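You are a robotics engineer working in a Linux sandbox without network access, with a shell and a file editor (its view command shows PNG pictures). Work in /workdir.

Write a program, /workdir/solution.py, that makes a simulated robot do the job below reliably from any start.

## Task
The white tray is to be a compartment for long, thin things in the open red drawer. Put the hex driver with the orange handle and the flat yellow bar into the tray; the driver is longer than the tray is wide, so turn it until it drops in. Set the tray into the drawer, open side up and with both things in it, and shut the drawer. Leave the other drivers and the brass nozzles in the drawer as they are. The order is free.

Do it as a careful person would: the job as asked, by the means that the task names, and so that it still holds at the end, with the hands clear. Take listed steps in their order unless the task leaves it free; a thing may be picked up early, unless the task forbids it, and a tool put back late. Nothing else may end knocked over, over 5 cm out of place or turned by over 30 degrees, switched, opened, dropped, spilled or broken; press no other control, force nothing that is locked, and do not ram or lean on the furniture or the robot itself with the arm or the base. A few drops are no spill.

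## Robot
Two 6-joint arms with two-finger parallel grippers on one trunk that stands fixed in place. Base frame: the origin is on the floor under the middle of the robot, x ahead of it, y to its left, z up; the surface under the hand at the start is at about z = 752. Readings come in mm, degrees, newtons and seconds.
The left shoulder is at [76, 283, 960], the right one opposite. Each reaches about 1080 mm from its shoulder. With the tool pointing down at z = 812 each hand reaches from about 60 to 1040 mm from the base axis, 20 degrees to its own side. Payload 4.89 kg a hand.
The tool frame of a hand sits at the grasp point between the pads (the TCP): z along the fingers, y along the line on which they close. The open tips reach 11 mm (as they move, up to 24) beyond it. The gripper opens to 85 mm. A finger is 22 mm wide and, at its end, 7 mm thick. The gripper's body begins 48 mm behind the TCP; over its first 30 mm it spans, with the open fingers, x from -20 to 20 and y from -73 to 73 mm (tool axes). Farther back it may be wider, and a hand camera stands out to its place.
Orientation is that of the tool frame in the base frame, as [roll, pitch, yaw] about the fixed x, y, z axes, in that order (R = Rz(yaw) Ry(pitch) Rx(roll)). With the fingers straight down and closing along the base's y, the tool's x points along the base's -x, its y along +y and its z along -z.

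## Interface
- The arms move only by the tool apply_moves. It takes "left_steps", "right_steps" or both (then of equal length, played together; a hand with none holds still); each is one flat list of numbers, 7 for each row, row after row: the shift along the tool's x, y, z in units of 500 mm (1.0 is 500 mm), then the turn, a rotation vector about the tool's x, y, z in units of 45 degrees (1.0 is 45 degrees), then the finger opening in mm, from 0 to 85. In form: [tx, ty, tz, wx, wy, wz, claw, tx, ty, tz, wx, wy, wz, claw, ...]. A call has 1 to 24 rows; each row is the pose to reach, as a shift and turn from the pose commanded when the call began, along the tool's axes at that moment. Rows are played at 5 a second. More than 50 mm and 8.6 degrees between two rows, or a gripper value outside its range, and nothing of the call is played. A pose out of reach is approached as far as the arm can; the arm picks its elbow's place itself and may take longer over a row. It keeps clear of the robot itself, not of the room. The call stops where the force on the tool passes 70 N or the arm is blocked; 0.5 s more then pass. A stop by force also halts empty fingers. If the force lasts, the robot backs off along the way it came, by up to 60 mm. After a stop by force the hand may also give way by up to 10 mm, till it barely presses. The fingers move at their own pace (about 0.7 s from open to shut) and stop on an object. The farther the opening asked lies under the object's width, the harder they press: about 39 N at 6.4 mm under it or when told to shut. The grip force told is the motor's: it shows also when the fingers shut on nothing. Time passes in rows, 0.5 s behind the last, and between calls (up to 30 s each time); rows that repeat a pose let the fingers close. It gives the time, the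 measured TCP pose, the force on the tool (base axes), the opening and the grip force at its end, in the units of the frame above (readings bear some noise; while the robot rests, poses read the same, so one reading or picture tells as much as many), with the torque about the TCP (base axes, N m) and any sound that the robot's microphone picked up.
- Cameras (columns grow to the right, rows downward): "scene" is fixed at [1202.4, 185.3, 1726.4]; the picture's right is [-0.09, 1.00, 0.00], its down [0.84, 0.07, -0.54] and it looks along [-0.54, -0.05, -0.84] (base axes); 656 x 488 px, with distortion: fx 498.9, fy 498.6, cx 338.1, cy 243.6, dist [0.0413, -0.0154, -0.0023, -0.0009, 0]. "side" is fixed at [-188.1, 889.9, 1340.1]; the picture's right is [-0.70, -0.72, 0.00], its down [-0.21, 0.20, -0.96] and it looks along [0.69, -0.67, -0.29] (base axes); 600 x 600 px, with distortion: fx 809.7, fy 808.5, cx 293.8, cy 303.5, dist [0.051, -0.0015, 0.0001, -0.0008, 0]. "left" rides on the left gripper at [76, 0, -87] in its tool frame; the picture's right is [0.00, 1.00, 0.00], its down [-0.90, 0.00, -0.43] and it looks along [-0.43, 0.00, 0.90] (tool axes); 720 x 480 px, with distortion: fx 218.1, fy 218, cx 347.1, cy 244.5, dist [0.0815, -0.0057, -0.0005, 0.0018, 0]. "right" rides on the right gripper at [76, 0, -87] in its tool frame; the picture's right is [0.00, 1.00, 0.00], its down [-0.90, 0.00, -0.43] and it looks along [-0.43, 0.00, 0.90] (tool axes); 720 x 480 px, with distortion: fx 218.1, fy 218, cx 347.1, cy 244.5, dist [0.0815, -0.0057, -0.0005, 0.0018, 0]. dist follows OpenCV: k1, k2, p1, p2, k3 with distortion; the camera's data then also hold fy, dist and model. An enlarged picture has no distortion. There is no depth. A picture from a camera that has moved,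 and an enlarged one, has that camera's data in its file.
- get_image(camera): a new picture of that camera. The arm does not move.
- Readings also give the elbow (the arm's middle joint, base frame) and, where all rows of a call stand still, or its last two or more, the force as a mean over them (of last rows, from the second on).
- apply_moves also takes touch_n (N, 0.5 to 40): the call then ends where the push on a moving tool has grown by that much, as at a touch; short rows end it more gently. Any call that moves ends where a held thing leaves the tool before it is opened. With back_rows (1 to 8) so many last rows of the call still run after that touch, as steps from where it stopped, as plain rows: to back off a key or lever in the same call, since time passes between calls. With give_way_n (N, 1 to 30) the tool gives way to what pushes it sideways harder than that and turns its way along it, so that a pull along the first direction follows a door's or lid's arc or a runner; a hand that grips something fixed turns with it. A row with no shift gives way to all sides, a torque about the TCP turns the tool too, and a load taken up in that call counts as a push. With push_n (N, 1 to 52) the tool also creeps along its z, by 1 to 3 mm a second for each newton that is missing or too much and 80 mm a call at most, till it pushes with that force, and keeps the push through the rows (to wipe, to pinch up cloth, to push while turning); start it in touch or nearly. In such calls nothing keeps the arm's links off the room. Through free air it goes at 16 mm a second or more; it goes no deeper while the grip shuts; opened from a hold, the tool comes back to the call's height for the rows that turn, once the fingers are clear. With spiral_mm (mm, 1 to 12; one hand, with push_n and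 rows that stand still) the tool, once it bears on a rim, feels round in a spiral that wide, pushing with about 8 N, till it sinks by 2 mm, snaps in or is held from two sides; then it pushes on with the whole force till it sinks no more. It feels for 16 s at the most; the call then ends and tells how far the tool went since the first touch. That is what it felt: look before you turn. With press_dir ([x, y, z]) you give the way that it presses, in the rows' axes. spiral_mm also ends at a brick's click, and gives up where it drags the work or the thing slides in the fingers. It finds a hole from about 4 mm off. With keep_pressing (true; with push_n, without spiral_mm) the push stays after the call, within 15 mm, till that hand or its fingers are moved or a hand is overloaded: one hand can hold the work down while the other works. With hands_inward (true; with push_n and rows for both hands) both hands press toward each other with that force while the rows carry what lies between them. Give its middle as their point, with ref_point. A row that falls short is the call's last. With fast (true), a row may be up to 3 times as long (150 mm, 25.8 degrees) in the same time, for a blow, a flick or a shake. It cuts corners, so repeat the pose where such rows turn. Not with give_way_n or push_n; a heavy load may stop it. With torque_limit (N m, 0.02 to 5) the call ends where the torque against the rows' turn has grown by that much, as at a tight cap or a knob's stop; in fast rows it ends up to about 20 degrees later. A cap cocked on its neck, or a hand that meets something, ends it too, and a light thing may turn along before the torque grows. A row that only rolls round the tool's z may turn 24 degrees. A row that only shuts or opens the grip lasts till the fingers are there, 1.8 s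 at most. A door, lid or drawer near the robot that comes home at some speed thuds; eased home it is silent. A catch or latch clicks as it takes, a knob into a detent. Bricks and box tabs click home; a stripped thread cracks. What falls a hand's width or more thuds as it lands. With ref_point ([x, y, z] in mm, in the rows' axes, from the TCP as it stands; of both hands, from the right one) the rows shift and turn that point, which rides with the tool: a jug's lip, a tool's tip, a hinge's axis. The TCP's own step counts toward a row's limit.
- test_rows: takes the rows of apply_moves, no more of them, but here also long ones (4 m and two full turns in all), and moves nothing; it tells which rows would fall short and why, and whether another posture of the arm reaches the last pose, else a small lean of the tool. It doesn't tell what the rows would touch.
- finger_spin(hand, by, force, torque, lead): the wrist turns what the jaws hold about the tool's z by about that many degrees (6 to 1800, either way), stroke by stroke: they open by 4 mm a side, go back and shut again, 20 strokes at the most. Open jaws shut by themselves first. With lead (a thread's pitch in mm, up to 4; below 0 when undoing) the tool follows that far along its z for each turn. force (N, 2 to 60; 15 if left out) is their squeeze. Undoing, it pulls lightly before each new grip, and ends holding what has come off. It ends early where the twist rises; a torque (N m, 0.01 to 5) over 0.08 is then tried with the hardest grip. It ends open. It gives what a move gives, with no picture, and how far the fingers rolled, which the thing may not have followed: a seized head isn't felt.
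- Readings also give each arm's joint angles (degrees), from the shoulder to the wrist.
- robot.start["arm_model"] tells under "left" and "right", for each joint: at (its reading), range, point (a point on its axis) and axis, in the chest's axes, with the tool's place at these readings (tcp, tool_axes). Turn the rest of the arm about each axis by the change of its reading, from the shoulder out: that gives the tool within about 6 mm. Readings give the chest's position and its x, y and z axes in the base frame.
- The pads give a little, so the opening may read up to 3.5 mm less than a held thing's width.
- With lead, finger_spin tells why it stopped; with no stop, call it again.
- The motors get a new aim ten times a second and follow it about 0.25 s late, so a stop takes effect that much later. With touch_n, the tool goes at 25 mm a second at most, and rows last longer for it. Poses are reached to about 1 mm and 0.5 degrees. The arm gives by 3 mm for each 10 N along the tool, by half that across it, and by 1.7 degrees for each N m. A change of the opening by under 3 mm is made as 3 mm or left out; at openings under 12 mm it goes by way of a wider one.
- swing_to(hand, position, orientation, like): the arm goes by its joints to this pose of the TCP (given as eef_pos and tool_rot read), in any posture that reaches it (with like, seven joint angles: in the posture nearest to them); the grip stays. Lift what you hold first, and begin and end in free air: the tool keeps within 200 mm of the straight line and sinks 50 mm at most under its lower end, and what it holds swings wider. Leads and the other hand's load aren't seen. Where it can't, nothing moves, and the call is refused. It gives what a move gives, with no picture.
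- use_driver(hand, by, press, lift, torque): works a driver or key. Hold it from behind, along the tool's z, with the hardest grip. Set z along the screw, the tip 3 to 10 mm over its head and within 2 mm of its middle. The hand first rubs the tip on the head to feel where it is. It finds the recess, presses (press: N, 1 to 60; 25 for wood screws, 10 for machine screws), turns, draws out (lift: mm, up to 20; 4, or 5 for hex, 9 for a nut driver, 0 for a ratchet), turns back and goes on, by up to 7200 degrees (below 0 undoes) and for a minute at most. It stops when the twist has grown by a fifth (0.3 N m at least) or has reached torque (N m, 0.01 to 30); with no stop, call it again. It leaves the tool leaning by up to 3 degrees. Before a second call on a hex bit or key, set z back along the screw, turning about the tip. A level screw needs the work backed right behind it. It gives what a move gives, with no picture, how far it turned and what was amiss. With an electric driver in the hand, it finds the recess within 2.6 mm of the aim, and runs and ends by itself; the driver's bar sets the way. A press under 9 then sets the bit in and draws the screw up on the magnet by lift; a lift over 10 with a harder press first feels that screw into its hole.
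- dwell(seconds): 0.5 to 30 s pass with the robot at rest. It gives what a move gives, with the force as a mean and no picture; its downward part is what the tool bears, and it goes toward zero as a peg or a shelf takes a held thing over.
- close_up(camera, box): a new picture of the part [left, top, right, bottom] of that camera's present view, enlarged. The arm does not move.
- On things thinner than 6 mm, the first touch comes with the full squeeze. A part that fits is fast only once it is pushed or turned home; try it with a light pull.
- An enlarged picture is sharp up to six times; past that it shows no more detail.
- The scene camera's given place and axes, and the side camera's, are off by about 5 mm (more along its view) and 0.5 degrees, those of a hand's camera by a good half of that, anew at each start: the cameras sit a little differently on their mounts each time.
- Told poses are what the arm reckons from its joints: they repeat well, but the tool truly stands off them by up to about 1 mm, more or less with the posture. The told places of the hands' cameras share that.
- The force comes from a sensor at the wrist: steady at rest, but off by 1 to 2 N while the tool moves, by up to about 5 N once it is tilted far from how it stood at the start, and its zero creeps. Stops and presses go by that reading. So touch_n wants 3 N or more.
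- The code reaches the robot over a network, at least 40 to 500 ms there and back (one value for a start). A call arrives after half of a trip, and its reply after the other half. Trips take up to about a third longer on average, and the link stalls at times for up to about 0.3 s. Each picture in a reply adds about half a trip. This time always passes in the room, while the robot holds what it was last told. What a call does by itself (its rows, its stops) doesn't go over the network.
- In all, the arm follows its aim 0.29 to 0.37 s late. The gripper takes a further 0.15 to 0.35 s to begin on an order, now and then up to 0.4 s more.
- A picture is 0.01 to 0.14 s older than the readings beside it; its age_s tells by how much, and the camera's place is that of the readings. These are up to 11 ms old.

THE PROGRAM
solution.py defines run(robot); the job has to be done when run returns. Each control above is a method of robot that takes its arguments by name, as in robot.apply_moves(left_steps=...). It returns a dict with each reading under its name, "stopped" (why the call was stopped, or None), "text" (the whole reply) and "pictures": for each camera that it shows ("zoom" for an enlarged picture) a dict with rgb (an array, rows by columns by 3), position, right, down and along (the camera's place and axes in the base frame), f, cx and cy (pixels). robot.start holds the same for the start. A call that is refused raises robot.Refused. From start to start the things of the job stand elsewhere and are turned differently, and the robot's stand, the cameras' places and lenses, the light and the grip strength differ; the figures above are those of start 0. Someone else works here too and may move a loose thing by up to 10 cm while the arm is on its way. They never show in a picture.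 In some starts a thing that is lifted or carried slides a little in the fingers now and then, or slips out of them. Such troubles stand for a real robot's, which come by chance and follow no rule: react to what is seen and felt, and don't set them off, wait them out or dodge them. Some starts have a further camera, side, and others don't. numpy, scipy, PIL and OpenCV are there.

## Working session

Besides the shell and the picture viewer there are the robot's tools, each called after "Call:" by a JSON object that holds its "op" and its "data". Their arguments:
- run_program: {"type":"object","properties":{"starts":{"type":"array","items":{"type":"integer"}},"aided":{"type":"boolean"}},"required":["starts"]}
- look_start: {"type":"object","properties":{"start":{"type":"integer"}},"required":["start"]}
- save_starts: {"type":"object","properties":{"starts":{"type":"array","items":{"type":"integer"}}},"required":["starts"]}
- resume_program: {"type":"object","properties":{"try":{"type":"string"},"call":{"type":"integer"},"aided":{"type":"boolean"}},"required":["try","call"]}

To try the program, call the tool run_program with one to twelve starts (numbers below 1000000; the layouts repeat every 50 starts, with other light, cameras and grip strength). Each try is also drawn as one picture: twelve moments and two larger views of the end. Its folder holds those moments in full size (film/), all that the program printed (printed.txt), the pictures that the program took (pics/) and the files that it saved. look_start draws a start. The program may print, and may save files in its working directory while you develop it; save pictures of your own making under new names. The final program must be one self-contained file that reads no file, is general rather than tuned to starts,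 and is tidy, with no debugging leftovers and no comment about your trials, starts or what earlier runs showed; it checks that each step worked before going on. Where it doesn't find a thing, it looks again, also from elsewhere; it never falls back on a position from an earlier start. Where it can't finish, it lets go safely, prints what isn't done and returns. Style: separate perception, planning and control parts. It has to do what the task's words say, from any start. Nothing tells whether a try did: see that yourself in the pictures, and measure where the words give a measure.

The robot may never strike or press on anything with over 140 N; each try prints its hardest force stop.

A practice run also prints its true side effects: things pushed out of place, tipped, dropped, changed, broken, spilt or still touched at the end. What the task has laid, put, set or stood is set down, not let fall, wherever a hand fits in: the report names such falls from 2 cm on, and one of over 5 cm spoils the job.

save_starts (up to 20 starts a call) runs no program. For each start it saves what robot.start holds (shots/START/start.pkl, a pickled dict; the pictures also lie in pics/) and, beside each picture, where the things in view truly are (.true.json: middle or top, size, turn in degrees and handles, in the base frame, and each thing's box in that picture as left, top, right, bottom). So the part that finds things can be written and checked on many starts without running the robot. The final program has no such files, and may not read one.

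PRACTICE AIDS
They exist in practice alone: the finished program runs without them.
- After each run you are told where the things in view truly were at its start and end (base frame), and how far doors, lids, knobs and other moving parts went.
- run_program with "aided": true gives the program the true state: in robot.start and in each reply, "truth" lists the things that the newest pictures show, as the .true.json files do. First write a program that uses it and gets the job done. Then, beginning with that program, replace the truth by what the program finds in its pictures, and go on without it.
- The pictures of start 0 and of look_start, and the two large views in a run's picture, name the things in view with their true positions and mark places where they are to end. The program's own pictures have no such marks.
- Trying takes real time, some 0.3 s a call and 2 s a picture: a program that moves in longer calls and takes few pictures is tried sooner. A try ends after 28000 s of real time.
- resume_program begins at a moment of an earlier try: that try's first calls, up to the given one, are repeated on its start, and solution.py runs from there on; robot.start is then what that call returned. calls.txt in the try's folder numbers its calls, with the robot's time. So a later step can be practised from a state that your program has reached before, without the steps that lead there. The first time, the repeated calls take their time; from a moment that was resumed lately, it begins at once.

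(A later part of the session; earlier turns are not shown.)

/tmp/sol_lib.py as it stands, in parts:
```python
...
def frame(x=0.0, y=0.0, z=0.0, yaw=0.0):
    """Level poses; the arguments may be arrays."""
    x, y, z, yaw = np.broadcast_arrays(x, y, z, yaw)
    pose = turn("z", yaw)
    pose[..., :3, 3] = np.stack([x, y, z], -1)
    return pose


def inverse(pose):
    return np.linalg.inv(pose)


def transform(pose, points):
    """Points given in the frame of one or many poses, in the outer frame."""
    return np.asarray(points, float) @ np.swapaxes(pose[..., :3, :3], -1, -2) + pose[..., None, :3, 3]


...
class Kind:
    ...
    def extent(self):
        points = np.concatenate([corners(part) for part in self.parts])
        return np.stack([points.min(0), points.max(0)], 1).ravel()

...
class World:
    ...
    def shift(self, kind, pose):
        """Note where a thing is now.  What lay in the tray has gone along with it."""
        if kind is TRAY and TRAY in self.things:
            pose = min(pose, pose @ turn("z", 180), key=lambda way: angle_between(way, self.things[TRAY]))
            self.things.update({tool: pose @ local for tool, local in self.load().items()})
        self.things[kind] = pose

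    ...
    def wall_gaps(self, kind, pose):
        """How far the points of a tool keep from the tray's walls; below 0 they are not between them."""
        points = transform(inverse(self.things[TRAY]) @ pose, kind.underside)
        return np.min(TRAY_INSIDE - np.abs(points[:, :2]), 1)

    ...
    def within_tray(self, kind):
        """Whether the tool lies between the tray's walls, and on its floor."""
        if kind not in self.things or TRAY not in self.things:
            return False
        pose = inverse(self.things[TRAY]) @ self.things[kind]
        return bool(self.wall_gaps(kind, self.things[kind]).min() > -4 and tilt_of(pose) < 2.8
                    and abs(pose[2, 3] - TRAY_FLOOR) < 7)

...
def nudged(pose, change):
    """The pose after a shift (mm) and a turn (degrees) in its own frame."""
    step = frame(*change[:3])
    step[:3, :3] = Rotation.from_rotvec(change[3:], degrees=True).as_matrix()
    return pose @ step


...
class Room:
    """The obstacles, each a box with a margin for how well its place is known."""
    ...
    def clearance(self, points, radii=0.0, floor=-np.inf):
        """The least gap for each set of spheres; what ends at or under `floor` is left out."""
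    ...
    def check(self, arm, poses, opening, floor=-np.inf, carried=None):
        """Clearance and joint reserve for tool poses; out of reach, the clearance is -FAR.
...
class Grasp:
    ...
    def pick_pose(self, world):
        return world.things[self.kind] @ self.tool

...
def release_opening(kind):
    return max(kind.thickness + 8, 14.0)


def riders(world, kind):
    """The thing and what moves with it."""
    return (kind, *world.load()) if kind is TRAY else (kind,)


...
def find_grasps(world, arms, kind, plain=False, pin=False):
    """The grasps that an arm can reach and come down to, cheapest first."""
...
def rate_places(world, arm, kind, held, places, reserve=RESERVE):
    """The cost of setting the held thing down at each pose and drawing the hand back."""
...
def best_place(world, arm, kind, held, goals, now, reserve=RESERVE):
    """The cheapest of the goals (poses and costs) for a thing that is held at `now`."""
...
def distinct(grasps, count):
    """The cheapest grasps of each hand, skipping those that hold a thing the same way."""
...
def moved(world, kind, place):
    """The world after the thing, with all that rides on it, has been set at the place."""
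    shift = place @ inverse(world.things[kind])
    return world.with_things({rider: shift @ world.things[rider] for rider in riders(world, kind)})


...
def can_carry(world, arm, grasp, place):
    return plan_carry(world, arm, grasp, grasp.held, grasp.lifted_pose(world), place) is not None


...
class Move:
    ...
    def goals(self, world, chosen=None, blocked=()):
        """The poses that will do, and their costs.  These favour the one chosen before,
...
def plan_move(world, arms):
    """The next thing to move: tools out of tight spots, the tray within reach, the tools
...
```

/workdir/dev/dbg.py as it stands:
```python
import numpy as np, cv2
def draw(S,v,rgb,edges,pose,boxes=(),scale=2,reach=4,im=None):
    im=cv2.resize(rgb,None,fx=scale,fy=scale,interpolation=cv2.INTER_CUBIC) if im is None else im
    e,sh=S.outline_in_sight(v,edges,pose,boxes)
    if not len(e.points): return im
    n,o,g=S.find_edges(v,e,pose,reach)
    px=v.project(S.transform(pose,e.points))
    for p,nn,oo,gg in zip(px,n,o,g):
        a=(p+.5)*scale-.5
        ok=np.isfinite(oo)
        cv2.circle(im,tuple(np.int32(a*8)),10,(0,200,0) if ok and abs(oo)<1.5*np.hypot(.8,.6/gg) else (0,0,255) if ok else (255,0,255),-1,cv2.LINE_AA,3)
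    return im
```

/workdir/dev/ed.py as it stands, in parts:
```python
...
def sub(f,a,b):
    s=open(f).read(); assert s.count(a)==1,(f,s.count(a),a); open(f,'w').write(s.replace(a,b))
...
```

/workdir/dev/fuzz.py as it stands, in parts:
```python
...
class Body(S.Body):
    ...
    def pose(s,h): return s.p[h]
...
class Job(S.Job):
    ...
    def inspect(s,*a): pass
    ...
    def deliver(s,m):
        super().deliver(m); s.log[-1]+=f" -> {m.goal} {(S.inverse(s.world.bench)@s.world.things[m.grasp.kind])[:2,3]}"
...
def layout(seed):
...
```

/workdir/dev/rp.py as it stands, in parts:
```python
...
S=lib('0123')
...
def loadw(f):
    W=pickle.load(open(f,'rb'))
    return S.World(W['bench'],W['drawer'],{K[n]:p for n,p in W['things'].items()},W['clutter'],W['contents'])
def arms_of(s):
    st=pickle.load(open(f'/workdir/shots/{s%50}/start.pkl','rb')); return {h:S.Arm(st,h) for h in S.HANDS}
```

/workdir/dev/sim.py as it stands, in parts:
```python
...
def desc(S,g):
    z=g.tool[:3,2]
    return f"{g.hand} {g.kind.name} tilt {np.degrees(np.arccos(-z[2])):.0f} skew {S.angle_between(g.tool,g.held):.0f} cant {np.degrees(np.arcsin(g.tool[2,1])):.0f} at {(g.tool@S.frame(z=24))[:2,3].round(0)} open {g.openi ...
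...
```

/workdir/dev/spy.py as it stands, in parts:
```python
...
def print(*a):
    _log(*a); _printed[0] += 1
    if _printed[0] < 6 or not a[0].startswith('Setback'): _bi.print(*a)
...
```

```bash
cd /workdir; ps aux | grep fuzz | head; cat /tmp/f1.txt; cat dev/rp.py dev/t41.py dev/fuzz.py dev/ed.py dev/spy.py
```

```text
agent     6667  0.0  0.0   7696  3280 ?        S    16:49   0:00 timeout 3000 python fuzz.py 10100:10300 300:400
agent     6977  0.0  0.0   4320  2676 ?        S    17:01   0:00 grep fuzz
import pickle, glob, sys, cv2, numpy as np
from sim import lib
from dbg import draw
from util import tile
S=lib('0123')
np.set_printoptions(suppress=True,precision=1,linewidth=200)
K={k.name:k for k in (S.TRAY,S.DRIVER,S.BAR)}
def load(f):
    d=pickle.load(open(f,'rb')); d['pic']['rgb']=cv2.imdecode(d['pic']['rgb'],1)
    v=S.View(d['pic']); v.pose=d['pose']; v.spheres=d['spheres']; d['view']=v; d['kind']=K[d['kind']]
    W=d['world']
    if W: d['world']=S.World(W['bench'],W['drawer'],{K[n]:p for n,p in W['things'].items()},W['clutter'],W['contents'])
    return d
def tool_of(d):
    T=np.eye(4); T[:3,1]=d['view'].pose[:3,0]
    sp=np.array([c for c,r in d['spheres']]); n=len(sp)//2; sp=sp[:n] if np.linalg.norm(sp[0]-d['view'].position)<np.linalg.norm(sp[n]-d['view'].position) else sp[n:]
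    m=(len(S.hand_spheres(np.array(20.))[1])-8)//2; y=sp[0]-sp[m]; T[:3,1]=y/np.linalg.norm(y); return T
def err(d,pose):
    k=d['kind']; c=S.transform(pose,[(0,0,k.extent[5]/2)])[0]
    if k.name not in d['truth']: return None
    x=min(d['truth'][k.name],key=lambda x:np.linalg.norm(c-x['centre']))
    return np.r_[(c-x['centre'])@pose[:3,:3],S.wrap(S.yaw_of(pose)-x['yaw'],360 if k is S.DRIVER else 180),S.tilt_of(pose),x['tilt']]
def loadw(f):
    W=pickle.load(open(f,'rb'))
    return S.World(W['bench'],W['drawer'],{K[n]:p for n,p in W['things'].items()},W['clutter'],W['contents'])
def arms_of(s):
    st=pickle.load(open(f'/workdir/shots/{s%50}/start.pkl','rb')); return {h:S.Arm(st,h) for h in S.HANDS}
from rp import *
from sim import desc
import time
arms=arms_of(410)
for n in (149,161,192):
    w=loadw(f'../runs/019_start410/w{n}.pkl'); t=time.time()
    print({k.name:(p[:2,3],round(float(S.yaw_of(p)),1)) for k,p in w.load().items()})
    m=S.plan_move(w,arms); print(m and (desc(S,m.grasp),m.goal,m.spots and (S.inverse(w.things[S.TRAY])@m.spots[0][0])[:3,3]),time.time()-t)
import sys, time, pickle, traceback, numpy as np
from sim import lib, true_world, desc
S=lib()
np.set_printoptions(suppress=True,precision=0,linewidth=200)
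class Body(S.Body):
    def __init__(s,st,arms):
        s.opening={h:85. for h in S.HANDS}; s.reading=st; s.p={h:S.Body.pose(s,h) for h in S.HANDS}; s.g=dict(s.opening); s.arms=arms; s.thick=0; s.rows=0; s.low=99; s.job=None
    def pose(s,h): return s.p[h]
    def gap(s,h): return s.g[h]
    def play(s,h,poses,**o):
        poses=np.asarray(poses); s.rows+=len(poses)+3
        w=s.job.world
        if s.job.pushing and 'touch_n' in o:
            x=(S.inverse(w.drawer)@poses)[:,0,3]-s.job.pushing[0][0,3]
            if x.max()>w.drawer_gap(): s.p[h]=poses[np.argmax(x>w.drawer_gap())]; return 'touch'
        elif 'touch_n' in o and s.job.floor is not None and poses[-1][2,3]<s.job.floor:
            p=poses[-1].copy(); p[2,3]=s.job.floor; s.p[h]=p; return 'touch'
        if s.arms[h].solve(poses)[0].min()<-6: s.job.log.append('   !! out of reach')
        s.p[h]=poses[-1]; s.g[h]=s.opening[h] or s.thick
class Job(S.Job):
    def __init__(s,st,w):
        s.arms={h:S.Arm(st,h) for h in S.HANDS}; s.body=Body(st,s.arms); s.body.job=s
        class E: mounts={h:S.inverse(s.body.pose(h))@S.Camera(st['pictures'][h]).pose for h in S.HANDS}
        s.eyes=E; s.world=w; s.last_seen={}; s.looks=[]; s.shut=False; s.surveyed=True; s.log=[]; s.pushing=None; s.floor=None; s.moves=0
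        s.look_at(S.transform(w.drawer,[(150,0,812)])[0],440); s.survey_bench()
    def survey_bench(s):
        for x,y in s.OVERVIEWS: s.look_at(S.transform(s.world.bench,[(x,y,900)])[0],400)
        if s.looks: raise S.Stuck('no move')
    def inspect(s,*a): pass
    def forget(s,k): pass
    def check_hold(s,g,held,also=()):
        s.world=S.moved(s.world,g.kind,s.body.pose(g.hand)@S.inverse(held)); return held,None
    def approach(s,g):
        s.body.thick=0 if g.pins else g.kind.thickness; s.floor=None; s.moves+=1; s.log.append('   '+desc(S,g)); super().approach(g)
    def draw_out(s,m):
        s.floor=m.grasp.pick_pose(s.world)[2,3]; super().draw_out(m); s.log[-1]+=f" -> pin {(S.inverse(s.world.bench)@m.spots[0][0])[:2,3]}"
    def lower(s,h,k,goal,slack):
        s.floor=goal[2,3]; return super().lower(h,k,goal,slack)
    def deliver(s,m):
        super().deliver(m); s.log[-1]+=f" -> {m.goal} {(S.inverse(s.world.bench)@s.world.things[m.grasp.kind])[:2,3]}"
    def shut_drawer(s):
        p=S.plan_push(s.world,s.arms); s.pushing=p and [p[1]]; s.body.thick=0; super().shut_drawer()
def layout(seed):
    s=seed%30; w=true_world(S,s); r=np.random.default_rng(seed)
    if seed>=30:
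        for k in list(w.things):
            for _ in range(200):
                a,d=r.uniform(0,6.3),r.uniform(0,100); p=S.frame(*(w.things[k][:3,3]+[d*np.cos(a),d*np.sin(a),0]),r.uniform(0,360))
                pts=S.transform(p,[(x,y,z) for x in np.linspace(*k.extent[:2],24) for y in np.linspace(*k.extent[2:4],9) for z in k.extent[4:]])
                if S.Room(w,without=(k,)).clearance(pts[None],floor=900)[0]>6 and S.transform(S.inverse(w.bench),pts)[:,0].min()>-5 and not (k is not S.TRAY and w.over_tray(p)): w.things[k]=p; break
    if seed>=10000:
        T=w.things[S.TRAY]
        if seed%3==0:
            T=w.things[S.TRAY]=w.bench@S.frame(r.uniform(5,120),r.uniform(-50,200),900,r.uniform(0,360))
        inn=[S.DRIVER,S.BAR] if seed%2 or seed%3==0 else [[S.DRIVER,S.BAR][r.integers(2)]]
        for k in inn: del w.things[k]
        for k in inn:
            for _ in range(20000):
                p=T@S.frame(r.uniform(-40,40),r.choice([r.uniform(-49,49),r.uniform(33,49)*r.choice([-1,1])]),3,r.choice([r.uniform(0,360),r.normal(0,8),r.normal(180,8)]))
                if w.wall_gaps(k,p).min()>0 and S.Room(w,without=(k,S.TRAY)).clearance(S.transform(p,k.underside)[None],floor=903)[0]>-1: w.things[k]=p; break
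            else: return layout(seed+3000)
    return s,w
def one(seed,verbose=False):
    s,w=layout(seed); st=pickle.load(open(f'/workdir/shots/{s}/start.pkl','rb'))
    head=f"{seed} bench {w.bench[:2,3]} "+' '.join(f"{k.name} {(S.inverse(w.bench)@p)[:2,3]} {S.yaw_of(p):.0f}" for k,p in w.things.items())+' load '+' '.join(f"{k.name} {p[:2,3]} {S.yaw_of(p):.0f}" for k,p in w.load().items())
    t=time.process_time(); log=[]; S.print=lambda *a: log.append('   '+' '.join(a)); ok=False; j=None
    try:
        j=Job(st,w); j.log=log; j.run(); [j.park(h) for h in S.HANDS]; ok=True
    except (S.Stuck,S.Setback) as e: log.append('   FAIL '+str(e))
    except Exception: log.append(traceback.format_exc())
    t=time.process_time()-t
    odd=not ok or any('Setback' in l or '!!' in l for l in log) or t>25 or j.moves>6
    if odd or verbose: print(head,'OK' if ok else 'FAILED',f'cpu {t:.0f}\n'+'\n'.join(list(dict.fromkeys(log))[:12]),flush=True)
    return ok,t,j.moves if j else 0
if __name__=='__main__':
    a=sys.argv[1:]; v='-v' in a; a=[x for x in a if x!='-v']
    seeds=sum([list(range(*map(int,x.split(':')))) if ':' in x else [int(x)] for x in a],[])
    R=np.array([one(x,v) for x in seeds]); print('ok',int(R[:,0].sum()),'of',len(R),'cpu',R[:,1].mean().round(1),'moves',np.bincount(R[:,2].astype(int)))
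H,P,L,C,J=['/workdir/src/'+f for f in ('00_head.py','10_see.py','20_plan.py','30_control.py','40_job.py')]
def sub(f,a,b):
    s=open(f).read(); assert s.count(a)==1,(f,s.count(a),a); open(f,'w').write(s.replace(a,b))
def between(f,a,b,new):
    s=open(f).read(); assert s.count(a)==1,(f,s.count(a),a); i=s.index(a); j=s.index(b,i+len(a)) if b else len(s); open(f,'w').write(s[:i]+new+s[j:])


# ---- development only ----
import time as _time
import pickle as _pk
import builtins as _bi
np.set_printoptions(suppress=True, precision=1, linewidth=200)
_truth = {}
_logf = open('log.txt', 'w')
def _log(*a): _bi.print(*a, file=_logf, flush=True)
_printed = [0]
def print(*a):
    _log(*a); _printed[0] += 1
    if _printed[0] < 6 or not a[0].startswith('Setback'): _bi.print(*a)
_names = {'sorting tray': TRAY, 'hex driver': DRIVER, 'test bar': BAR}
class _Spy:
    def __init__(s, robot): s._r = robot; s.n = 0; s.t = 0; s.keep(robot.start)
    def keep(s, r):
        s.t = r.get('time_s', s.t)
        t = r.get('truth'); t = t['things'] if isinstance(t, dict) else t
        if t and r.get('pictures'):
            _truth.clear()
            for x in t:
                if x['name'] in _names: _truth.setdefault(_names[x['name']], []).append(x)
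    def __getattr__(s, a):
        f = getattr(s._r, a)
        if a in ('start', 'Refused'): return f
        def g(**k):
            r = f(**k); s.n += 1; s.keep(r)
            if a == 'apply_moves':
                h = 'left' if 'left_steps' in k else 'right'
                ex = [l for l in r['text'].split('\n') if not l.startswith(('left', 'right', 'chest', 'time'))]
                ex = [e.replace('the force on the tool changed by as much as was asked; the commanded pose now li', 'TOUCH|').split('|')[0] for e in ex]
                if ex or 'push_n' in k: _log(f'   #{s.n} t{s.t} {h}', r[h + '_eef_pos'], 'F', r[h + '_contact_force'], 'gap', r[h + '_finger_gap'], [e[:140] for e in ex])
            return r
        return g
def _err(kind, pose):
    c = transform(pose, [(0, 0, kind.extent[5] / 2)])[0]
    o = f'{kind.name} {c} yaw {yaw_of(pose):.1f} tilt {tilt_of(pose):.1f}'
    if kind in _truth:
        x = min(_truth[kind], key=lambda x: np.linalg.norm(c - x['centre']))
        e = (c - x['centre']) @ pose[:3, :3]
        o += f"  ERR {e} yaw {wrap(yaw_of(pose) - x['yaw'], 360 if kind is DRIVER else 180):.1f} tt {x['tilt']}"
    return o
def _wrapf(name, after):
    f = globals()[name]
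    def g(*a, **k):
        r = f(*a, **k); after(r, *a, **k); return r
    globals()[name] = g
_depth = [0]
_init = View.__init__
def _init2(s, picture): _init(s, picture); s.picture = picture
View.__init__ = _init2
_count = [0]
def _world(world):
    return None if world is None else dict(bench=world.bench, drawer=world.drawer, things={k.name: p for k, p in world.things.items()}, clutter=world.clutter, contents=world.contents)
def _dump(what, view, world, kind, guess, r):
    _count[0] += 1
    if _count[0] > 70: return
    pic = dict(view.picture); pic['rgb'] = cv2.imencode('.png', pic['rgb'])[1]
    _pk.dump(dict(what=what, pic=pic, pose=view.pose, spheres=view.spheres, world=_world(world), kind=kind.name, guess=guess, ok=r is not None,
                  truth={k.name: v for k, v in _truth.items()}), open(f'd{_spy.n:03d}_{_count[0]:03d}_{what}_{kind.name}.pkl', 'wb'))
_wrapf('settle', lambda r, view, world, kind, guess, *a, **k: _depth[0] or _dump('settle', view, world, kind, guess, r))
_wrapf('see_in_hand', lambda r, view, kind, guess, *a: _dump('hand', view, None, kind, guess, r))
_search = search
def search(view, world, kind):
    _depth[0] += 1; r = _search(view, world, kind); _depth[0] -= 1; _dump('search', view, world, kind, None, r)
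    _log(f'   #{_spy.n} search', kind.name + ' none' if r is None else _err(kind, r.pose) + f' sc {r.score:.2f} sh {r.share:.2f}'); return r
_wrapf('settle', lambda r, view, world, kind, *a, **k: _depth[0] or _log(f'   #{_spy.n} settle', kind.name + ' none' if r is None else _err(kind, r.pose) + f' sc {r.score:.2f} sh {r.share:.2f}'))
_wrapf('see_in_hand', lambda r, view, kind, guess, *a: _log(f'   #{_spy.n} in hand', kind.name + ' none' if r is None else _err(kind, r) + f' moved {(inverse(guess) @ r)[:3, 3]}'))
_wrapf('camera_shift', lambda r, *a: _log(f'   #{_spy.n} shift', r))
_wrapf('find_drawer', lambda r, *a: _log(f'   #{_spy.n} drawer', None if r is None else (r[:2, 3], round(float(yaw_of(r)), 2))))
_wrapf('find_bench', lambda r, *a: _log(f'   #{_spy.n} bench', None if r is None else r[:2, 3]))
_wrapf('find_clutter', lambda r, v, w: _log('   clutter', [(*(inverse(w.bench) @ p)[:2, 3].astype(int).tolist(), int(b[1]), int(b[3])) for p, b in r]))
_wrapf('find_contents', lambda r, v, w: _log('   contents', [(*(inverse(w.drawer) @ p)[:2, 3].astype(int).tolist(), int(yaw_of(p)), int(b[1]), int(b[3])) for p, b in r]))
def _desc(m, world, arms):
    _pk.dump(_world(world), open(f'w{_spy.n:03d}.pkl', 'wb'))
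    if not m: _log(f'MOVE #{_spy.n} none'); return
    g = m.grasp
    _log(f"MOVE #{_spy.n} t{_spy.t} {g.hand} {g.kind.name} -> {m.goal} tilt {np.degrees(np.arccos(-g.tool[2, 2])):.0f} skew {angle_between(g.tool, g.held):.0f} cant {np.degrees(np.arcsin(g.tool[2, 1])):.0f} at {(g.tool @ frame(z=24))[:2, 3].round(0)} open {g.opening:.0f} bal {int(g.balanced)} cost {g.cost:.0f}")
_wrapf('plan_move', _desc)
_lower = Job.lower
def _lower2(s, hand, kind, goal, *a, **k):
    r = _lower(s, hand, kind, goal, *a, **k); _log(f'   #{_spy.n} lower', r, (s.body.pose(hand) - goal)[:3, 3]); return r
Job.lower = _lower2
_draw = Job.draw_out
def _draw2(s, move):
    _log('   draw from', s.world.things[move.grasp.kind][:3, 3], 'to', move.spots[0][0][:3, 3], 'contact', move.grasp.pick_pose(s.world)[:3, 3]); return _draw(s, move)
Job.draw_out = _draw2
_run = run
def run(robot):
    global _spy
    _spy = _Spy(robot); t = _time.process_time(); _run(_spy); print(f'calls {_spy.n} time {_spy.t} cpu {round(_time.process_time() - t)}')
```

```bash
cd /workdir; cat runs/021_start753/log.txt | cut -c1-220 | head -150
```

```text
   #0 shift [-3.  -0.3 -1.9]
   #0 shift [-2.1  2.4 -1.9]
   #0 drawer (array([325.4, -34.7]), 0.27)
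   #0 bench [627.4 -33.2]
   #3 shift [-2.7  0.1 -2.2]
   #3 drawer (array([325.2, -26.3]), 0.56)
   #3 drawer (array([325.4, -31.5]), 0.38)
   #3 bench [627.4 -29.5]
   contents [(78, 122, -78, 77, 10), (270, 116, -76, 77, 10), (171, -26, 90, 4, 4), (172, -80, 90, 4, 4), (171, -118, 90, 5, 5), (170, -171, 90, 6, 5), (170, -207, 90, 6, 5)]
   #6 shift [-2.2  2.4 -2.4]
   #6 search tray none
   #6 search driver [729.9 202.6 910. ] yaw 75.5 tilt 0.0  ERR [-0.2 -1.   0. ] yaw 0.5 tt 0 sc 1.00 sh 1.00
   #7 settle driver [729.8 203.  910. ] yaw 75.4 tilt 0.0  ERR [ 0.2 -0.8  0. ] yaw 0.4 tt 0 sc 0.95 sh 1.00
   #7 search bar none
   #10 shift None
   #10 search tray [907.6 -32.2 911. ] yaw 55.6 tilt 0.0  ERR [1.2 1.3 0. ] yaw 0.6 tt 0 sc 0.94 sh 0.72
   #11 settle tray [908.1 -32.3 911. ] yaw 55.5 tilt 0.0  ERR [1.4 0.9 0. ] yaw 0.5 tt 0 sc 0.92 sh 0.75
   #11 search driver none
   #11 search bar [ 692.8 -286.3  905. ] yaw 85.2 tilt 0.0  ERR [ 0.8 -0.7  0. ] yaw 0.2 tt 0 sc 1.00 sh 1.00
   #12 settle bar [ 693.1 -287.   905. ] yaw 84.9 tilt 0.0  ERR [ 0.1 -1.1  0. ] yaw -0.1 tt 0 sc 1.00 sh 1.00
   clutter [(450, 507, 18, 17), (318, 466, 69, 39), (384, 315, 18, 16), (311, 255, 21, 16), (455, 223, 22, 20), (470, 100, 27, 14)]
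MOVE #12 t26.2 right driver -> tray tilt 12 skew 0 cant 0 at [-22.   0.] open 37 bal 1 cost 6
   #15 settle driver [727.6 204.3 910. ] yaw 75.6 tilt 0.0  ERR [1.  1.7 0. ] yaw 0.6 tt 0 sc 0.98 sh 1.00
   #20 in hand driver [726.4 204.  945.5] yaw 75.4 tilt 0.4  ERR [ 0.9  0.8 -0.5] yaw 0.4 tt 0 moved [-0.3  0.7 -1. ]
   #22 in hand driver [894.3 -22.1 949.6] yaw 55.4 tilt 0.6  ERR [ 1.2  1.7 -0.4] yaw 0.4 tt 1 moved [ 0.3  0.1 -0.1]
   #22 settle tray [907.2 -31.9 911. ] yaw 55.6 tilt 0.0  ERR [1.3 1.8 0. ] yaw 0.6 tt 0 sc 1.00 sh 0.60
   #24 t54.6 right [878.4, -44.8, 930.9] F [0.0, 0.3, 0.2] gap 19.2 ['stopped in row 3 (right hand): TOUCH']
   #24 lower True [-0.2  0.3 -0.6]
   #27 settle tray [907.3 -32.1 911. ] yaw 55.6 tilt 0.0  ERR [1.2 1.6 0. ] yaw 0.6 tt 0 sc 1.00 sh 0.63
   #27 settle driver [892.6 -22.5 913. ] yaw 55.6 tilt 0.0  ERR [0.4 2.  0. ] yaw 0.6 tt 0 sc 0.98 sh 1.00
MOVE #27 t58.0 right bar -> tray tilt 24 skew 0 cant 0 at [4. 0.] open 34 bal 1 cost 12
   #29 settle bar [ 691.3 -284.6  905. ] yaw 85.0 tilt 0.0  ERR [2.3 0.9 0. ] yaw 0.0 tt 0 sc 1.00 sh 1.00
   #34 in hand bar [ 690.2 -285.6  941.2] yaw 85.2 tilt 0.5  ERR [ 1.4 -0.1  1.2] yaw 0.2 tt 0 moved [-1.   0.8  0.1]
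   #35 in hand bar [ 690.2 -284.7  940.1] yaw 85.2 tilt 0.3  ERR [2.3 0.  0.1] yaw 0.2 tt 0 moved [-0.   0.9 -1. ]
   #37 in hand bar [ 689.6 -284.2  941.5] yaw 85.2 tilt 0.3  ERR [1.8 0.6 0.5] yaw 0.2 tt 0 moved [-0.4 -0.1  0.5]
   #39 t76.8 right [689.3, -289.9, 928.6] F [0.0, 0.3, 0.6] gap 15.9 ['stopped in row 3 (right hand): TOUCH']
   #39 lower True [ 0.   0.2 -0. ]
Setback: the bar cannot be brought to its place.
   #43 shift [-2.9 -0.1 -2.2]
   #43 search bar [ 688.9 -284.3  905. ] yaw 85.2 tilt 0.0  ERR [0.7 0.1 0. ] yaw 0.2 tt 0 sc 1.00 sh 1.00
   #44 settle bar [ 689.2 -284.   905. ] yaw 85.2 tilt 0.0  ERR [ 1.  -0.1  0. ] yaw 0.2 tt 0 sc 1.00 sh 1.00
MOVE #44 t84.2 right bar -> tray tilt 24 skew 0 cant 0 at [4. 0.] open 34 bal 1 cost 12
   #46 settle bar [ 688.6 -283.1  905. ] yaw 85.3 tilt 0.0  ERR [1.9 0.5 0. ] yaw 0.3 tt 0 sc 1.00 sh 1.00
   #50 t99.5 right [688.3, -289.4, 964.9] F [0.4, 0.2, -1.8] gap 0.0 ['stopped in row 4 (right hand): the held thing left the tool; the commanded pose is now the measured one']
Setback: the right hand did not get through (stopped in row 4 (right hand): the held thing left the tool; the commanded pose is now the measured one).
   #54 shift [-2.8  0.1 -1.5]
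   #54 search bar [ 687.3 -284.1  905. ] yaw 85.5 tilt 0.0  ERR [ 0.9 -0.2  0. ] yaw 0.5 tt 0 sc 1.00 sh 1.00
   #55 settle bar [ 687.5 -283.8  905. ] yaw 85.5 tilt 0.0  ERR [ 1.3 -0.4  0. ] yaw 0.5 tt 0 sc 1.00 sh 1.00
MOVE #55 t107.3 right bar -> tray tilt 24 skew 0 cant 0 at [4. 0.] open 34 bal 1 cost 12
   #57 settle bar [ 686.9 -283.1  905. ] yaw 85.6 tilt 0.0  ERR [1.9 0.2 0. ] yaw 0.6 tt 0 sc 1.00 sh 1.00
   #62 in hand bar [ 685.8 -282.7  939.5] yaw 85.6 tilt 0.3  ERR [ 2.3  0.4 -0.5] yaw 0.6 tt 0 moved [-0.2  0.5 -1.2]
   #63 in hand bar [ 685.7 -283.5  940.2] yaw 85.6 tilt 0.6  ERR [1.5 0.4 0.2] yaw 0.6 tt 0 moved [-1.   0.5 -0.5]
   #65 in hand bar [ 689.1 -284.5  941. ] yaw 85.6 tilt 0.3  ERR [1.5 0.  0. ] yaw 0.6 tt 1 moved [-0.1  0.3  0. ]
   #67 t128.7 right [689.6, -289.6, 928.6] F [0.2, 1.0, 0.5] gap 15.9 ['stopped in row 3 (right hand): TOUCH']
   #67 lower True [0.2 0.1 0. ]
Setback: the bar cannot be brought to its place.
   #71 shift [-3.1 -0.3 -1.7]
   #71 search bar [ 689.5 -284.6  905. ] yaw 85.6 tilt 0.0  ERR [ 1.4 -0.4  0. ] yaw 0.6 tt 0 sc 0.99 sh 1.00
   #72 settle bar [ 689.8 -284.3  905. ] yaw 85.6 tilt 0.0  ERR [ 1.7 -0.7  0. ] yaw 0.6 tt 0 sc 1.00 sh 1.00
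MOVE #72 t136.3 right bar -> tray tilt 24 skew 0 cant 0 at [ 4. -0.] open 34 bal 1 cost 12
   #74 settle bar [ 688.9 -285.8  905. ] yaw 85.5 tilt 0.0  ERR [0.2 0.1 0. ] yaw 0.5 tt 0 sc 1.00 sh 1.00
   #79 in hand bar [ 688.  -285.3  941. ] yaw 85.9 tilt 0.2  ERR [-0.4  1.  -0. ] yaw -0.1 tt 0 moved [ 0.2  0.8 -0. ]
   #80 in hand bar [ 688.1 -285.4  941. ] yaw 85.9 tilt 0.2  ERR [-0.5  0.9 -0. ] yaw -0.1 tt 0 moved [ 0.1  0.8 -0. ]
   #82 in hand bar [ 688.8 -284.8  940.5] yaw 85.9 tilt 0.2  ERR [-0.8  0.2 -0.5] yaw -0.1 tt 0 moved [ 0.1  0.4 -0.1]
   #84 t158.1 right [689.7, -290.0, 928.0] F [0.2, 0.3, 0.2] gap 15.9 ['stopped in row 3 (right hand): TOUCH']
   #84 lower True [-0.1  0.6 -0.2]
Setback: the bar cannot be brought to its place.
   #88 shift [-2.9 -0.1 -2.3]
   #88 search bar [ 689.7 -282.   905. ] yaw 86.1 tilt 0.0  ERR [0.9 0.3 0. ] yaw 0.1 tt 0 sc 1.00 sh 1.00
   #89 settle bar [ 690.1 -281.6  905. ] yaw 86.0 tilt 0.0  ERR [1.4 0.  0. ] yaw 0.0 tt 0 sc 1.00 sh 1.00
MOVE #89 t165.7 right bar -> tray tilt 24 skew 0 cant 0 at [4. 0.] open 34 bal 1 cost 12
   #91 settle bar [ 689.4 -281.   905. ] yaw 86.1 tilt 0.0  ERR [2.  0.7 0. ] yaw 0.1 tt 0 sc 1.00 sh 1.00
   #96 in hand bar [ 689.3 -281.   940.7] yaw 86.1 tilt 0.2  ERR [ 2.  -0.2  0.7] yaw 0.1 tt 0 moved [ 0.7  0.1 -0.3]
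   #98 in hand bar [923.9 -43.8 943.1] yaw 55.7 tilt 0.2  ERR [0.9 0.7 1.1] yaw 0.7 tt 0 moved [-1.1  0.2 -1. ]
   #98 settle tray [908.  -32.2 911. ] yaw 55.7 tilt 0.0  ERR [1.5 1.  0. ] yaw 0.7 tt 0 sc 1.00 sh 0.66
   #99 in hand bar [924.2 -43.3 943. ] yaw 55.8 tilt 0.2  ERR [ 2.3  1.3 -0.1] yaw 0.8 tt 0 moved [ 0.3  0.4 -1.4]
   #101 in hand bar [826.9  41.5 941.1] yaw 55.7 tilt 0.5  ERR [1.2 0.9 0.1] yaw 0.7 tt 0 moved [ 0.1  0.3 -0.1]
   #103 t192.7 right [823.7, 35.7, 929.6] F [-0.5, 0.0, 0.2] gap 15.9 ['stopped in row 3 (right hand): TOUCH']
   #103 lower True [ 0.  -0.2  0. ]
Setback: the bar cannot be brought to its place.
   #108 shift [-2.7  0.9 -2. ]
   #108 search bar [826.3  39.7 905. ] yaw 55.6 tilt 0.0  ERR [-0.6  0.4  0. ] yaw 0.6 tt 0 sc 1.00 sh 1.00
   #109 settle bar [826.7  39.8 905. ] yaw 55.6 tilt 0.0  ERR [-0.3  0.1  0. ] yaw 0.6 tt 0 sc 1.00 sh 1.00
MOVE #109 t203.3 right tray -> bench tilt 12 skew 0 cant 0 at [ 2. 58.] open 21 bal 1 cost 16
   #112 settle tray [906.1 -31.5 911. ] yaw 55.6 tilt 0.0  ERR [1. 3. 0.] yaw 0.6 tt 0 sc 0.93 sh 0.78
   #112 settle driver [891.7 -21.7 913. ] yaw 55.5 tilt 0.0  ERR [0.6 3.2 0. ] yaw 0.5 tt 0 sc 0.95 sh 1.00
   #117 in hand tray [905.8 -29.6 944.9] yaw 55.8 tilt 0.4  ERR [ 1.9  1.5 -2.1] yaw 0.8 tt 0 moved [ 1.6  1.3 -1.9]
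   #119 in hand tray [825.8  42.1 946.3] yaw 55.9 tilt 0.5  ERR [ 1.6  1.4 -1.7] yaw 0.9 tt 0 moved [ 0.1  0.1 -0.2]
   #121 t230.3 right [778.1, 70.5, 940.9] F [0.1, 0.3, -1.5] gap 2.7 ['stopped in row 3 (right hand): TOUCH']
   #122 lower False [ 0.3 -0.1 35.7]
   #123 in hand tray [827.3  42.  947.4] yaw 55.9 tilt 0.3  ERR [ 2.1  2.3 -1.5] yaw 0.9 tt 0 moved [0.2 0.2 0.4]
   #125 t235.8 right [777.0, 70.3, 940.5] F [-0.4, 0.1, -1.7] gap 2.7 ['stopped in row 3 (right hand): TOUCH']
   #125 lower True [-0.4  0.1  8.4]
   #128 settle tray [827.   42.3 918.6] yaw 55.3 tilt 0.1  ERR [ 2.7  1.8 -2.4] yaw 0.3 tt 0 sc 0.99 sh 0.84
   #128 settle driver [807.5  48.8 927.8] yaw 52.8 tilt 8.2  ERR [-4.7  4.1  3.9] yaw -2.2 tt 0 sc 0.92 sh 1.00
MOVE #128 t239.4 right driver -> tray tilt 35 skew 0 cant 0 at [-19.   0.] open 37 bal 1 cost 22
   #130 settle driver [812.3  53.9 920.7] yaw 55.2 tilt 0.2  ERR [ 2.8  2.7 -2.3] yaw 0.2 tt 0 sc 0.98 sh 1.00
Setback: the driver cannot be taken as planned.
MOVE #130 t271.3 left tray -> drawer tilt 0 skew 0 cant 0 at [ 0. 58.] open 21 bal 1 cost 12
   #133 settle tray [828.2  39.2 919.7] yaw 55.1 tilt 0.2  ERR [ 0.8 -0.8 -1.3] yaw 0.1 tt 0 sc 1.00 sh 0.80
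   #133 settle driver [812.1  49.3 924.8] yaw 54.3 tilt 7.1  ERR [-1.1  0.1  1.8] yaw -0.7 tt 0 sc 0.94 sh 1.00
   #133 settle bar none
   #134 search bar none
   #136 search bar none
Setback: the bar cannot be seen where expected.
   #138 shift [-2.5  2.5 -2.2]
   #138 search bar none
   #139 search bar none
   #140 shift [-2.9  0.2 -2.1]
   #140 search bar none
   #141 shift [-2.5  2.4 -2.1]
   #141 search bar none
   #142 search bar none
   #144 shift [-2.2  2.4 -2.3]
   #144 search bar none
   #147 shift None
   #147 search bar none
   #149 shift [-2.7 -0.1 -1.6]
   #149 search bar none
   #153 shift [-2.4  1.9 -2. ]
   #153 search bar none
   #157 shift None
   #157 search bar none
   #160 shift [-3.   0.4 -2.6]
   #160 search bar none
   #164 shift None
   #164 search bar none
   #168 shift None
   #168 search bar none
   #171 shift None
   #171 search bar none
   #174 shift None
   #174 search bar none
   #176 shift [-2.1 -0.2 -1.6]
   #176 search bar none
   #180 shift [-2.2  2.3 -2.1]
   #180 search bar none
   #185 shift [-2.2  0.4 -1.9]
   #185 search bar none
   #189 shift None
   #189 search bar none
   #192 shift [-2.2  2.1 -2. ]
   #192 search bar none
   #195 shift None
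   #195 search bar none
Gave up: the bar was not found. Not done: the driver is not in the tray; the bar is not in the tray; the tray is not in the drawer; the drawer is not shut.
calls 196 time 457.7 cpu 100
```

```bash
cd /workdir/dev; export PYTHONPATH=.:$PYTHONPATH; cat > t43.py <<'E'
from rp import *
from sim import desc
arms=arms_of(753)
for n in ('027','044','089'):
    w=loadw(f'../runs/021_start753/w{n}.pkl')
    m=S.plan_move(w,arms); g=m.grasp; arm=arms[g.hand]
    print(desc(S,g),m.goal)
    places,cost=m.goals(w)
    r=S.rate_places(w,arm,g.kind,g.held,places)
    for i in np.flatnonzero(np.isfinite(r)):
        tools=places[i:i+1]@g.held
        room=S.Room(w,without=(g.kind,))
        print('  ',(S.inverse(w.things[S.TRAY])@places[i])[:2,3],round(cost[i],1),round(r[i],1),[np.round(np.ravel(room.check(arm,p,S.release_opening(g.kind),903)),1).tolist() for p in (tools,S.frame(z=36)@tools,tools@S.frame(z=-60))],S.can_carry(w,arm,g,places[i]))
    gs=S.find_grasps(w,arms,S.BAR)
    for g in S.distinct([g for g in gs if g.balanced],14):
        p,c=S.best_place(w,arms[g.hand],g.kind,g.held,(places,cost),g.pick_pose(w))
        print('     ',desc(S,g),round(c,1))
E
python t43.py; cat sim.py
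```

```text
right bar tilt 24 skew 0 cant 0 at [4. 0.] open 34 bal 1 cost 12 tray
   [  0. -21.] 8.0 17.5 [[1.6, 27.2], [3.0, 23.6], [0.4, 29.5]] True
      right bar tilt 0 skew 0 cant 0 at [0. 0.] open 34 bal 1 cost 0 inf
      right bar tilt 0 skew 0 cant 0 at [0. 0.] open 34 bal 1 cost 0 inf
      right bar tilt 12 skew 0 cant 0 at [2. 0.] open 34 bal 1 cost 6 inf
      right bar tilt 12 skew 0 cant 0 at [-2.  0.] open 34 bal 1 cost 6 inf
      right bar tilt 12 skew 0 cant 0 at [-2.  0.] open 34 bal 1 cost 6 inf
      right bar tilt 12 skew 0 cant 0 at [ 2. -0.] open 34 bal 1 cost 6 inf
      right bar tilt 24 skew 0 cant 0 at [4. 0.] open 34 bal 1 cost 12 27.6
      right bar tilt 24 skew 0 cant 0 at [-4.  0.] open 34 bal 1 cost 12 34.0
      right bar tilt 24 skew 0 cant 0 at [-4.  0.] open 34 bal 1 cost 12 31.4
      right bar tilt 24 skew 0 cant 0 at [ 4. -0.] open 34 bal 1 cost 12 27.6
      left bar tilt 24 skew 0 cant 0 at [-4.  0.] open 34 bal 1 cost 15 inf
      left bar tilt 24 skew 0 cant 0 at [-4.  0.] open 34 bal 1 cost 15 inf
      left bar tilt 35 skew 0 cant 0 at [-5.  0.] open 34 bal 1 cost 18 inf
      left bar tilt 35 skew 0 cant 0 at [-5.  0.] open 34 bal 1 cost 18 inf
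      right bar tilt 35 skew 0 cant 0 at [5. 0.] open 34 bal 1 cost 18 31.7
      right bar tilt 35 skew 0 cant 0 at [-5.  0.] open 34 bal 1 cost 18 37.6
      right bar tilt 35 skew 0 cant 0 at [-5.  0.] open 34 bal 1 cost 18 35.4
      right bar tilt 35 skew 0 cant 0 at [ 5. -0.] open 34 bal 1 cost 18 31.7
      left bar tilt 24 skew 0 cant 0 at [10.  0.] open 34 bal 1 cost 19 inf
      left bar tilt 24 skew 0 cant 0 at [10.  0.] open 34 bal 1 cost 19 inf
      left bar tilt 45 skew 0 cant 0 at [-6.  0.] open 34 bal 1 cost 22 inf
      left bar tilt 45 skew 0 cant 0 at [-6.  0.] open 34 bal 1 cost 22 inf
      left bar tilt 35 skew 0 cant 0 at [9. 0.] open 34 bal 1 cost 24 inf
      left bar tilt 35 skew 0 cant 0 at [9. 0.] open 34 bal 1 cost 24 inf
      left bar tilt 45 skew 0 cant 0 at [8. 0.] open 34 bal 1 cost 30 inf
      left bar tilt 45 skew 0 cant 0 at [8. 0.] open 34 bal 1 cost 30 inf
      left bar tilt 55 skew 0 cant 0 at [-7.  0.] open 34 bal 1 cost 31 inf
      left bar tilt 55 skew 0 cant 0 at [7. 0.] open 34 bal 1 cost 38 inf
right bar tilt 24 skew 0 cant 0 at [4. 0.] open 34 bal 1 cost 12 tray
   [  0. -21.] 8.0 17.5 [[1.6, 27.2], [3.0, 23.6], [0.4, 29.5]] True
      right bar tilt 0 skew 0 cant 0 at [0. 0.] open 34 bal 1 cost 0 inf
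      right bar tilt 0 skew 0 cant 0 at [0. 0.] open 34 bal 1 cost 0 inf
      right bar tilt 12 skew 0 cant 0 at [2. 0.] open 34 bal 1 cost 6 inf
      right bar tilt 12 skew 0 cant 0 at [-2.  0.] open 34 bal 1 cost 6 inf
      right bar tilt 12 skew 0 cant 0 at [-2.  0.] open 34 bal 1 cost 6 inf
      right bar tilt 12 skew 0 cant 0 at [ 2. -0.] open 34 bal 1 cost 6 inf
      right bar tilt 24 skew 0 cant 0 at [4. 0.] open 34 bal 1 cost 12 27.6
      right bar tilt 24 skew 0 cant 0 at [-4.  0.] open 34 bal 1 cost 12 34.0
      right bar tilt 24 skew 0 cant 0 at [-4.  0.] open 34 bal 1 cost 12 31.4
      right bar tilt 24 skew 0 cant 0 at [ 4. -0.] open 34 bal 1 cost 12 27.6
      left bar tilt 24 skew 0 cant 0 at [-4.  0.] open 34 bal 1 cost 13 inf
      left bar tilt 24 skew 0 cant 0 at [-4.  0.] open 34 bal 1 cost 13 inf
      left bar tilt 35 skew 0 cant 0 at [-5.  0.] open 34 bal 1 cost 18 inf
      left bar tilt 35 skew 0 cant 0 at [-5.  0.] open 34 bal 1 cost 18 inf
      right bar tilt 35 skew 0 cant 0 at [5. 0.] open 34 bal 1 cost 18 31.7
      right bar tilt 35 skew 0 cant 0 at [-5.  0.] open 34 bal 1 cost 18 37.6
      right bar tilt 35 skew 0 cant 0 at [-5.  0.] open 34 bal 1 cost 18 35.4
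      right bar tilt 35 skew 0 cant 0 at [ 5. -0.] open 34 bal 1 cost 18 31.7
      left bar tilt 24 skew 0 cant 0 at [10.  0.] open 34 bal 1 cost 19 inf
      left bar tilt 24 skew 0 cant 0 at [10.  0.] open 34 bal 1 cost 19 inf
      left bar tilt 45 skew 0 cant 0 at [-6.  0.] open 34 bal 1 cost 22 inf
      left bar tilt 45 skew 0 cant 0 at [-6.  0.] open 34 bal 1 cost 22 inf
      left bar tilt 35 skew 0 cant 0 at [9. 0.] open 34 bal 1 cost 24 inf
      left bar tilt 35 skew 0 cant 0 at [9. 0.] open 34 bal 1 cost 24 inf
      left bar tilt 45 skew 0 cant 0 at [8. 0.] open 34 bal 1 cost 30 inf
      left bar tilt 45 skew 0 cant 0 at [8. 0.] open 34 bal 1 cost 30 inf
      left bar tilt 55 skew 0 cant 0 at [-7.  0.] open 34 bal 1 cost 31 inf
      left bar tilt 55 skew 0 cant 0 at [7. 0.] open 34 bal 1 cost 38 inf
right bar tilt 24 skew 0 cant 0 at [4. 0.] open 34 bal 1 cost 12 tray
   [  0. -21.] 8.0 17.5 [[1.6, 27.2], [3.0, 23.6], [0.4, 29.5]] True
      right bar tilt 0 skew 0 cant 0 at [0. 0.] open 34 bal 1 cost 0 inf
      right bar tilt 0 skew 0 cant 0 at [0. 0.] open 34 bal 1 cost 0 inf
      right bar tilt 12 skew 0 cant 0 at [2. 0.] open 34 bal 1 cost 6 inf
      right bar tilt 12 skew 0 cant 0 at [-2.  0.] open 34 bal 1 cost 6 inf
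      right bar tilt 12 skew 0 cant 0 at [-2.  0.] open 34 bal 1 cost 6 inf
      right bar tilt 12 skew 0 cant 0 at [ 2. -0.] open 34 bal 1 cost 6 inf
      left bar tilt 24 skew 0 cant 0 at [-4.  0.] open 34 bal 1 cost 12 inf
      left bar tilt 24 skew 0 cant 0 at [-4.  0.] open 34 bal 1 cost 12 inf
      right bar tilt 24 skew 0 cant 0 at [4. 0.] open 34 bal 1 cost 12 27.6
      right bar tilt 24 skew 0 cant 0 at [-4.  0.] open 34 bal 1 cost 12 34.0
      right bar tilt 24 skew 0 cant 0 at [-4.  0.] open 34 bal 1 cost 12 31.3
      right bar tilt 24 skew 0 cant 0 at [ 4. -0.] open 34 bal 1 cost 12 27.6
      left bar tilt 35 skew 0 cant 0 at [-5.  0.] open 34 bal 1 cost 18 inf
      left bar tilt 35 skew 0 cant 0 at [-5.  0.] open 34 bal 1 cost 18 inf
      right bar tilt 35 skew 0 cant 0 at [5. 0.] open 34 bal 1 cost 18 31.7
      right bar tilt 35 skew 0 cant 0 at [-5.  0.] open 34 bal 1 cost 18 37.7
      right bar tilt 35 skew 0 cant 0 at [-5.  0.] open 34 bal 1 cost 18 35.3
      right bar tilt 35 skew 0 cant 0 at [ 5. -0.] open 34 bal 1 cost 18 31.7
      left bar tilt 24 skew 0 cant 0 at [10.  0.] open 34 bal 1 cost 19 inf
      left bar tilt 24 skew 0 cant 0 at [10.  0.] open 34 bal 1 cost 19 inf
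      left bar tilt 45 skew 0 cant 0 at [-6.  0.] open 34 bal 1 cost 22 inf
      left bar tilt 45 skew 0 cant 0 at [-6.  0.] open 34 bal 1 cost 22 inf
      left bar tilt 35 skew 0 cant 0 at [9. 0.] open 34 bal 1 cost 24 inf
      left bar tilt 35 skew 0 cant 0 at [9. 0.] open 34 bal 1 cost 24 inf
      left bar tilt 45 skew 0 cant 0 at [8. 0.] open 34 bal 1 cost 30 inf
      left bar tilt 45 skew 0 cant 0 at [8. 0.] open 34 bal 1 cost 30 inf
      left bar tilt 55 skew 0 cant 0 at [-7.  0.] open 34 bal 1 cost 31 inf
      left bar tilt 55 skew 0 cant 0 at [7. 0.] open 34 bal 1 cost 38 inf
import sys,time,pickle,glob
import numpy as np
from util import truth, offset
def lib(parts=None):
    import types
    m=types.ModuleType('sol'); sys.modules['sol']=m
    src=''.join(open(f).read() for f in sorted(glob.glob('/workdir/src/[0-9]*.py')) if parts is None or f.split('/')[-1][0] in parts)
    open('/tmp/sol_lib.py','w').write(src)
    exec(compile(src,'/tmp/sol_lib.py','exec'),m.__dict__); return m
def true_world(S,s):
    off=offset(s); w=S.World(); F=S.frame
    w.bench=F(676+off[0],17+off[1]); w.drawer=F(378+off[0],17+off[1])
    for t in truth(s):
        if t['name']=='sorting tray': k=S.TRAY
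        elif t['name']=='test bar': k=S.BAR
        elif t['name']=='hex driver' and t['centre'][2]>900: k=S.DRIVER
        else: continue
        w.things[k]=F(*t['centre'][:2],900,t['yaw'])
    O=F(*off)
    w.clutter=[(O@F(x,y,900,a),(-l,l,-b,b,0,30)) for x,y,a,l,b in ((1036,310,0,18,18),(1106,370,25,18,18),(1176,280,50,18,18),(1140,120,30,27,12),(1040,525,0,42,72))]
    w.contents=[(O@F(548,y,752),(-9,9,-9,9,0,22)) for y in (-193,-157,-103,-64,-10)]+[(O@F(456,137,752,-78),(-77,77,-11,11,0,22)),(O@F(647,132,752,-77),(-77,77,-11,11,0,22))]
    return w
def desc(S,g):
    z=g.tool[:3,2]
    return f"{g.hand} {g.kind.name} tilt {np.degrees(np.arccos(-z[2])):.0f} skew {S.angle_between(g.tool,g.held):.0f} cant {np.degrees(np.arcsin(g.tool[2,1])):.0f} at {(g.tool@S.frame(z=24))[:2,3].round(0)} open {g.opening:.0f} bal {int(g.balanced)} cost {g.cost:.0f}"
def play(S,w,arms,verbose=True):
    log=[]
    for it in range(8):
        if not w.on_bench(S.TRAY) and not w.loose_tools(): return True,log
        t=time.time(); m=S.plan_move(w,arms); dt=time.time()-t
        if not m: log.append('   NO MOVE'); return False,log
        g=m.grasp; arm=arms[g.hand]
        now=S.frame(z=g.lift_height())@g.pick_pose(w)
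        place,c=S.best_place(w,arm,g.kind,g.held,m.goals(w),now)
        home=w.bench@S.frame(-150,200*arm.side,1150)@S.TOOL_DOWN
        p0=S.plan_path(S.Room(w),arm,home,g.hover_pose(w),g.opening)
        p=S.plan_carry(w,arm,g,g.held,now,place)
        log.append(f"   {desc(S,g)} -> {m.goal} {place[:2,3].round(0)} yaw {S.yaw_of(place):.0f} c {c:.0f} paths {None if p0 is None else len(p0)} {None if p is None else len(p)} t {dt:.1f}")
        if p is None or p0 is None: return False,log
        w=S.moved(w,g.kind,place)
    return False,log
if __name__=='__main__':
    S=lib('02')
    for s in map(int,sys.argv[1:]):
        st=pickle.load(open(f'/workdir/shots/{s}/start.pkl','rb'))
        arms={h:S.Arm(st,h) for h in S.HANDS}
        if s==0:
            for h in arms:
                a=arms[h]; print(a.base,a.offsets.round(1),a.upper,a.fore,a.wrist,a.tool)
        ok,log=play(S,true_world(S,s),arms); print(s,ok); print('\n'.join(log),flush=True)
```

```bash
cd /workdir/dev; export PYTHONPATH=.:$PYTHONPATH; pkill -f fuzz.py; cat /tmp/f1.txt; python - <<'E'
from ed import *
f='/workdir/dev/fuzz.py'
sub(f,"    def inspect(s,*a): pass\n","""    def inspect(s,hand,kinds,view=None):
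        for k in kinds:
            p=s.world.things[k]; e=np.clip(RNG.normal(0,1,3),-2,2)*[.7,.7,.3]*NOISE
            q=p@S.frame(e[0],e[1],0,e[2])
            if k is S.TRAY: s.world.shift(k,q)
            elif not s.world.within_tray(k) or s.world.wall_gaps(k,q).min()>min(0,s.world.wall_gaps(k,p).min()): s.world.things[k]=q
""")
sub(f,"        s.world=S.moved(s.world,g.kind,s.body.pose(g.hand)@S.inverse(held)); return held,None","""        if g.balanced: held=S.inverse(S.nudged(np.eye(4),NOISE*np.clip(RNG.normal(0,1,6),-2,2)*[1,.6,.7,0,.3,.2]))@g.held
        s.world=S.moved(s.world,g.kind,s.body.pose(g.hand)@S.inverse(held)); return held,None""")
sub(f,"        super().deliver(m); s.log","""        super().deliver(m); w=s.world; k=m.grasp.kind
        if m.goal=='bench':
            pts=S.transform(w.things[k],[(x,y,z+.5) for x in np.linspace(*k.extent[:2],40) for y in np.linspace(*k.extent[2:4],20) for z in k.extent[4:]])
            if S.Room(w,without=s.riding).clearance(pts[None],floor=900)[0]<0: s.log.append('   !! overlap')
        s.log""")
sub(f,"s.floor=None; s.moves+=1;","s.floor=None; s.moves+=1; s.riding=S.riders(s.world,g.kind);")
sub(f,"    s,w=layout(seed); st=","    global RNG; RNG=np.random.default_rng(seed+7)\n    s,w=layout(seed); st=")
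sub(f,"class Body(","NOISE=1.0\nclass Body(")
E
(timeout 560 python fuzz.py 400:480 > /tmp/f1.txt 2>&1 &) ; timeout 560 python fuzz.py 500:580 > /tmp/f2.txt 2>&1; sleep 15; cat /tmp/f1.txt /tmp/f2.txt | cut -c1-200
```

```text
410 bench [526.  17.] driver [353. 215.] -52 bar [ 114. -223.] -104 tray [331.  15.] 41 load  FAILED cpu 70
   left driver tilt 0 skew 0 cant 0 at [-24.   0.] open 37 bal 1 cost 5 -> tray [320.  27.]
   right bar tilt 12 skew 0 cant 0 at [-2.  0.] open 34 bal 1 cost 6 -> tray [349.  -4.]
   left tray tilt 0 skew 0 cant 0 at [ 0. 58.] open 21 bal 1 cost 8
   Setback: the right hand has no free way.
   FAIL too many steps have failed
```

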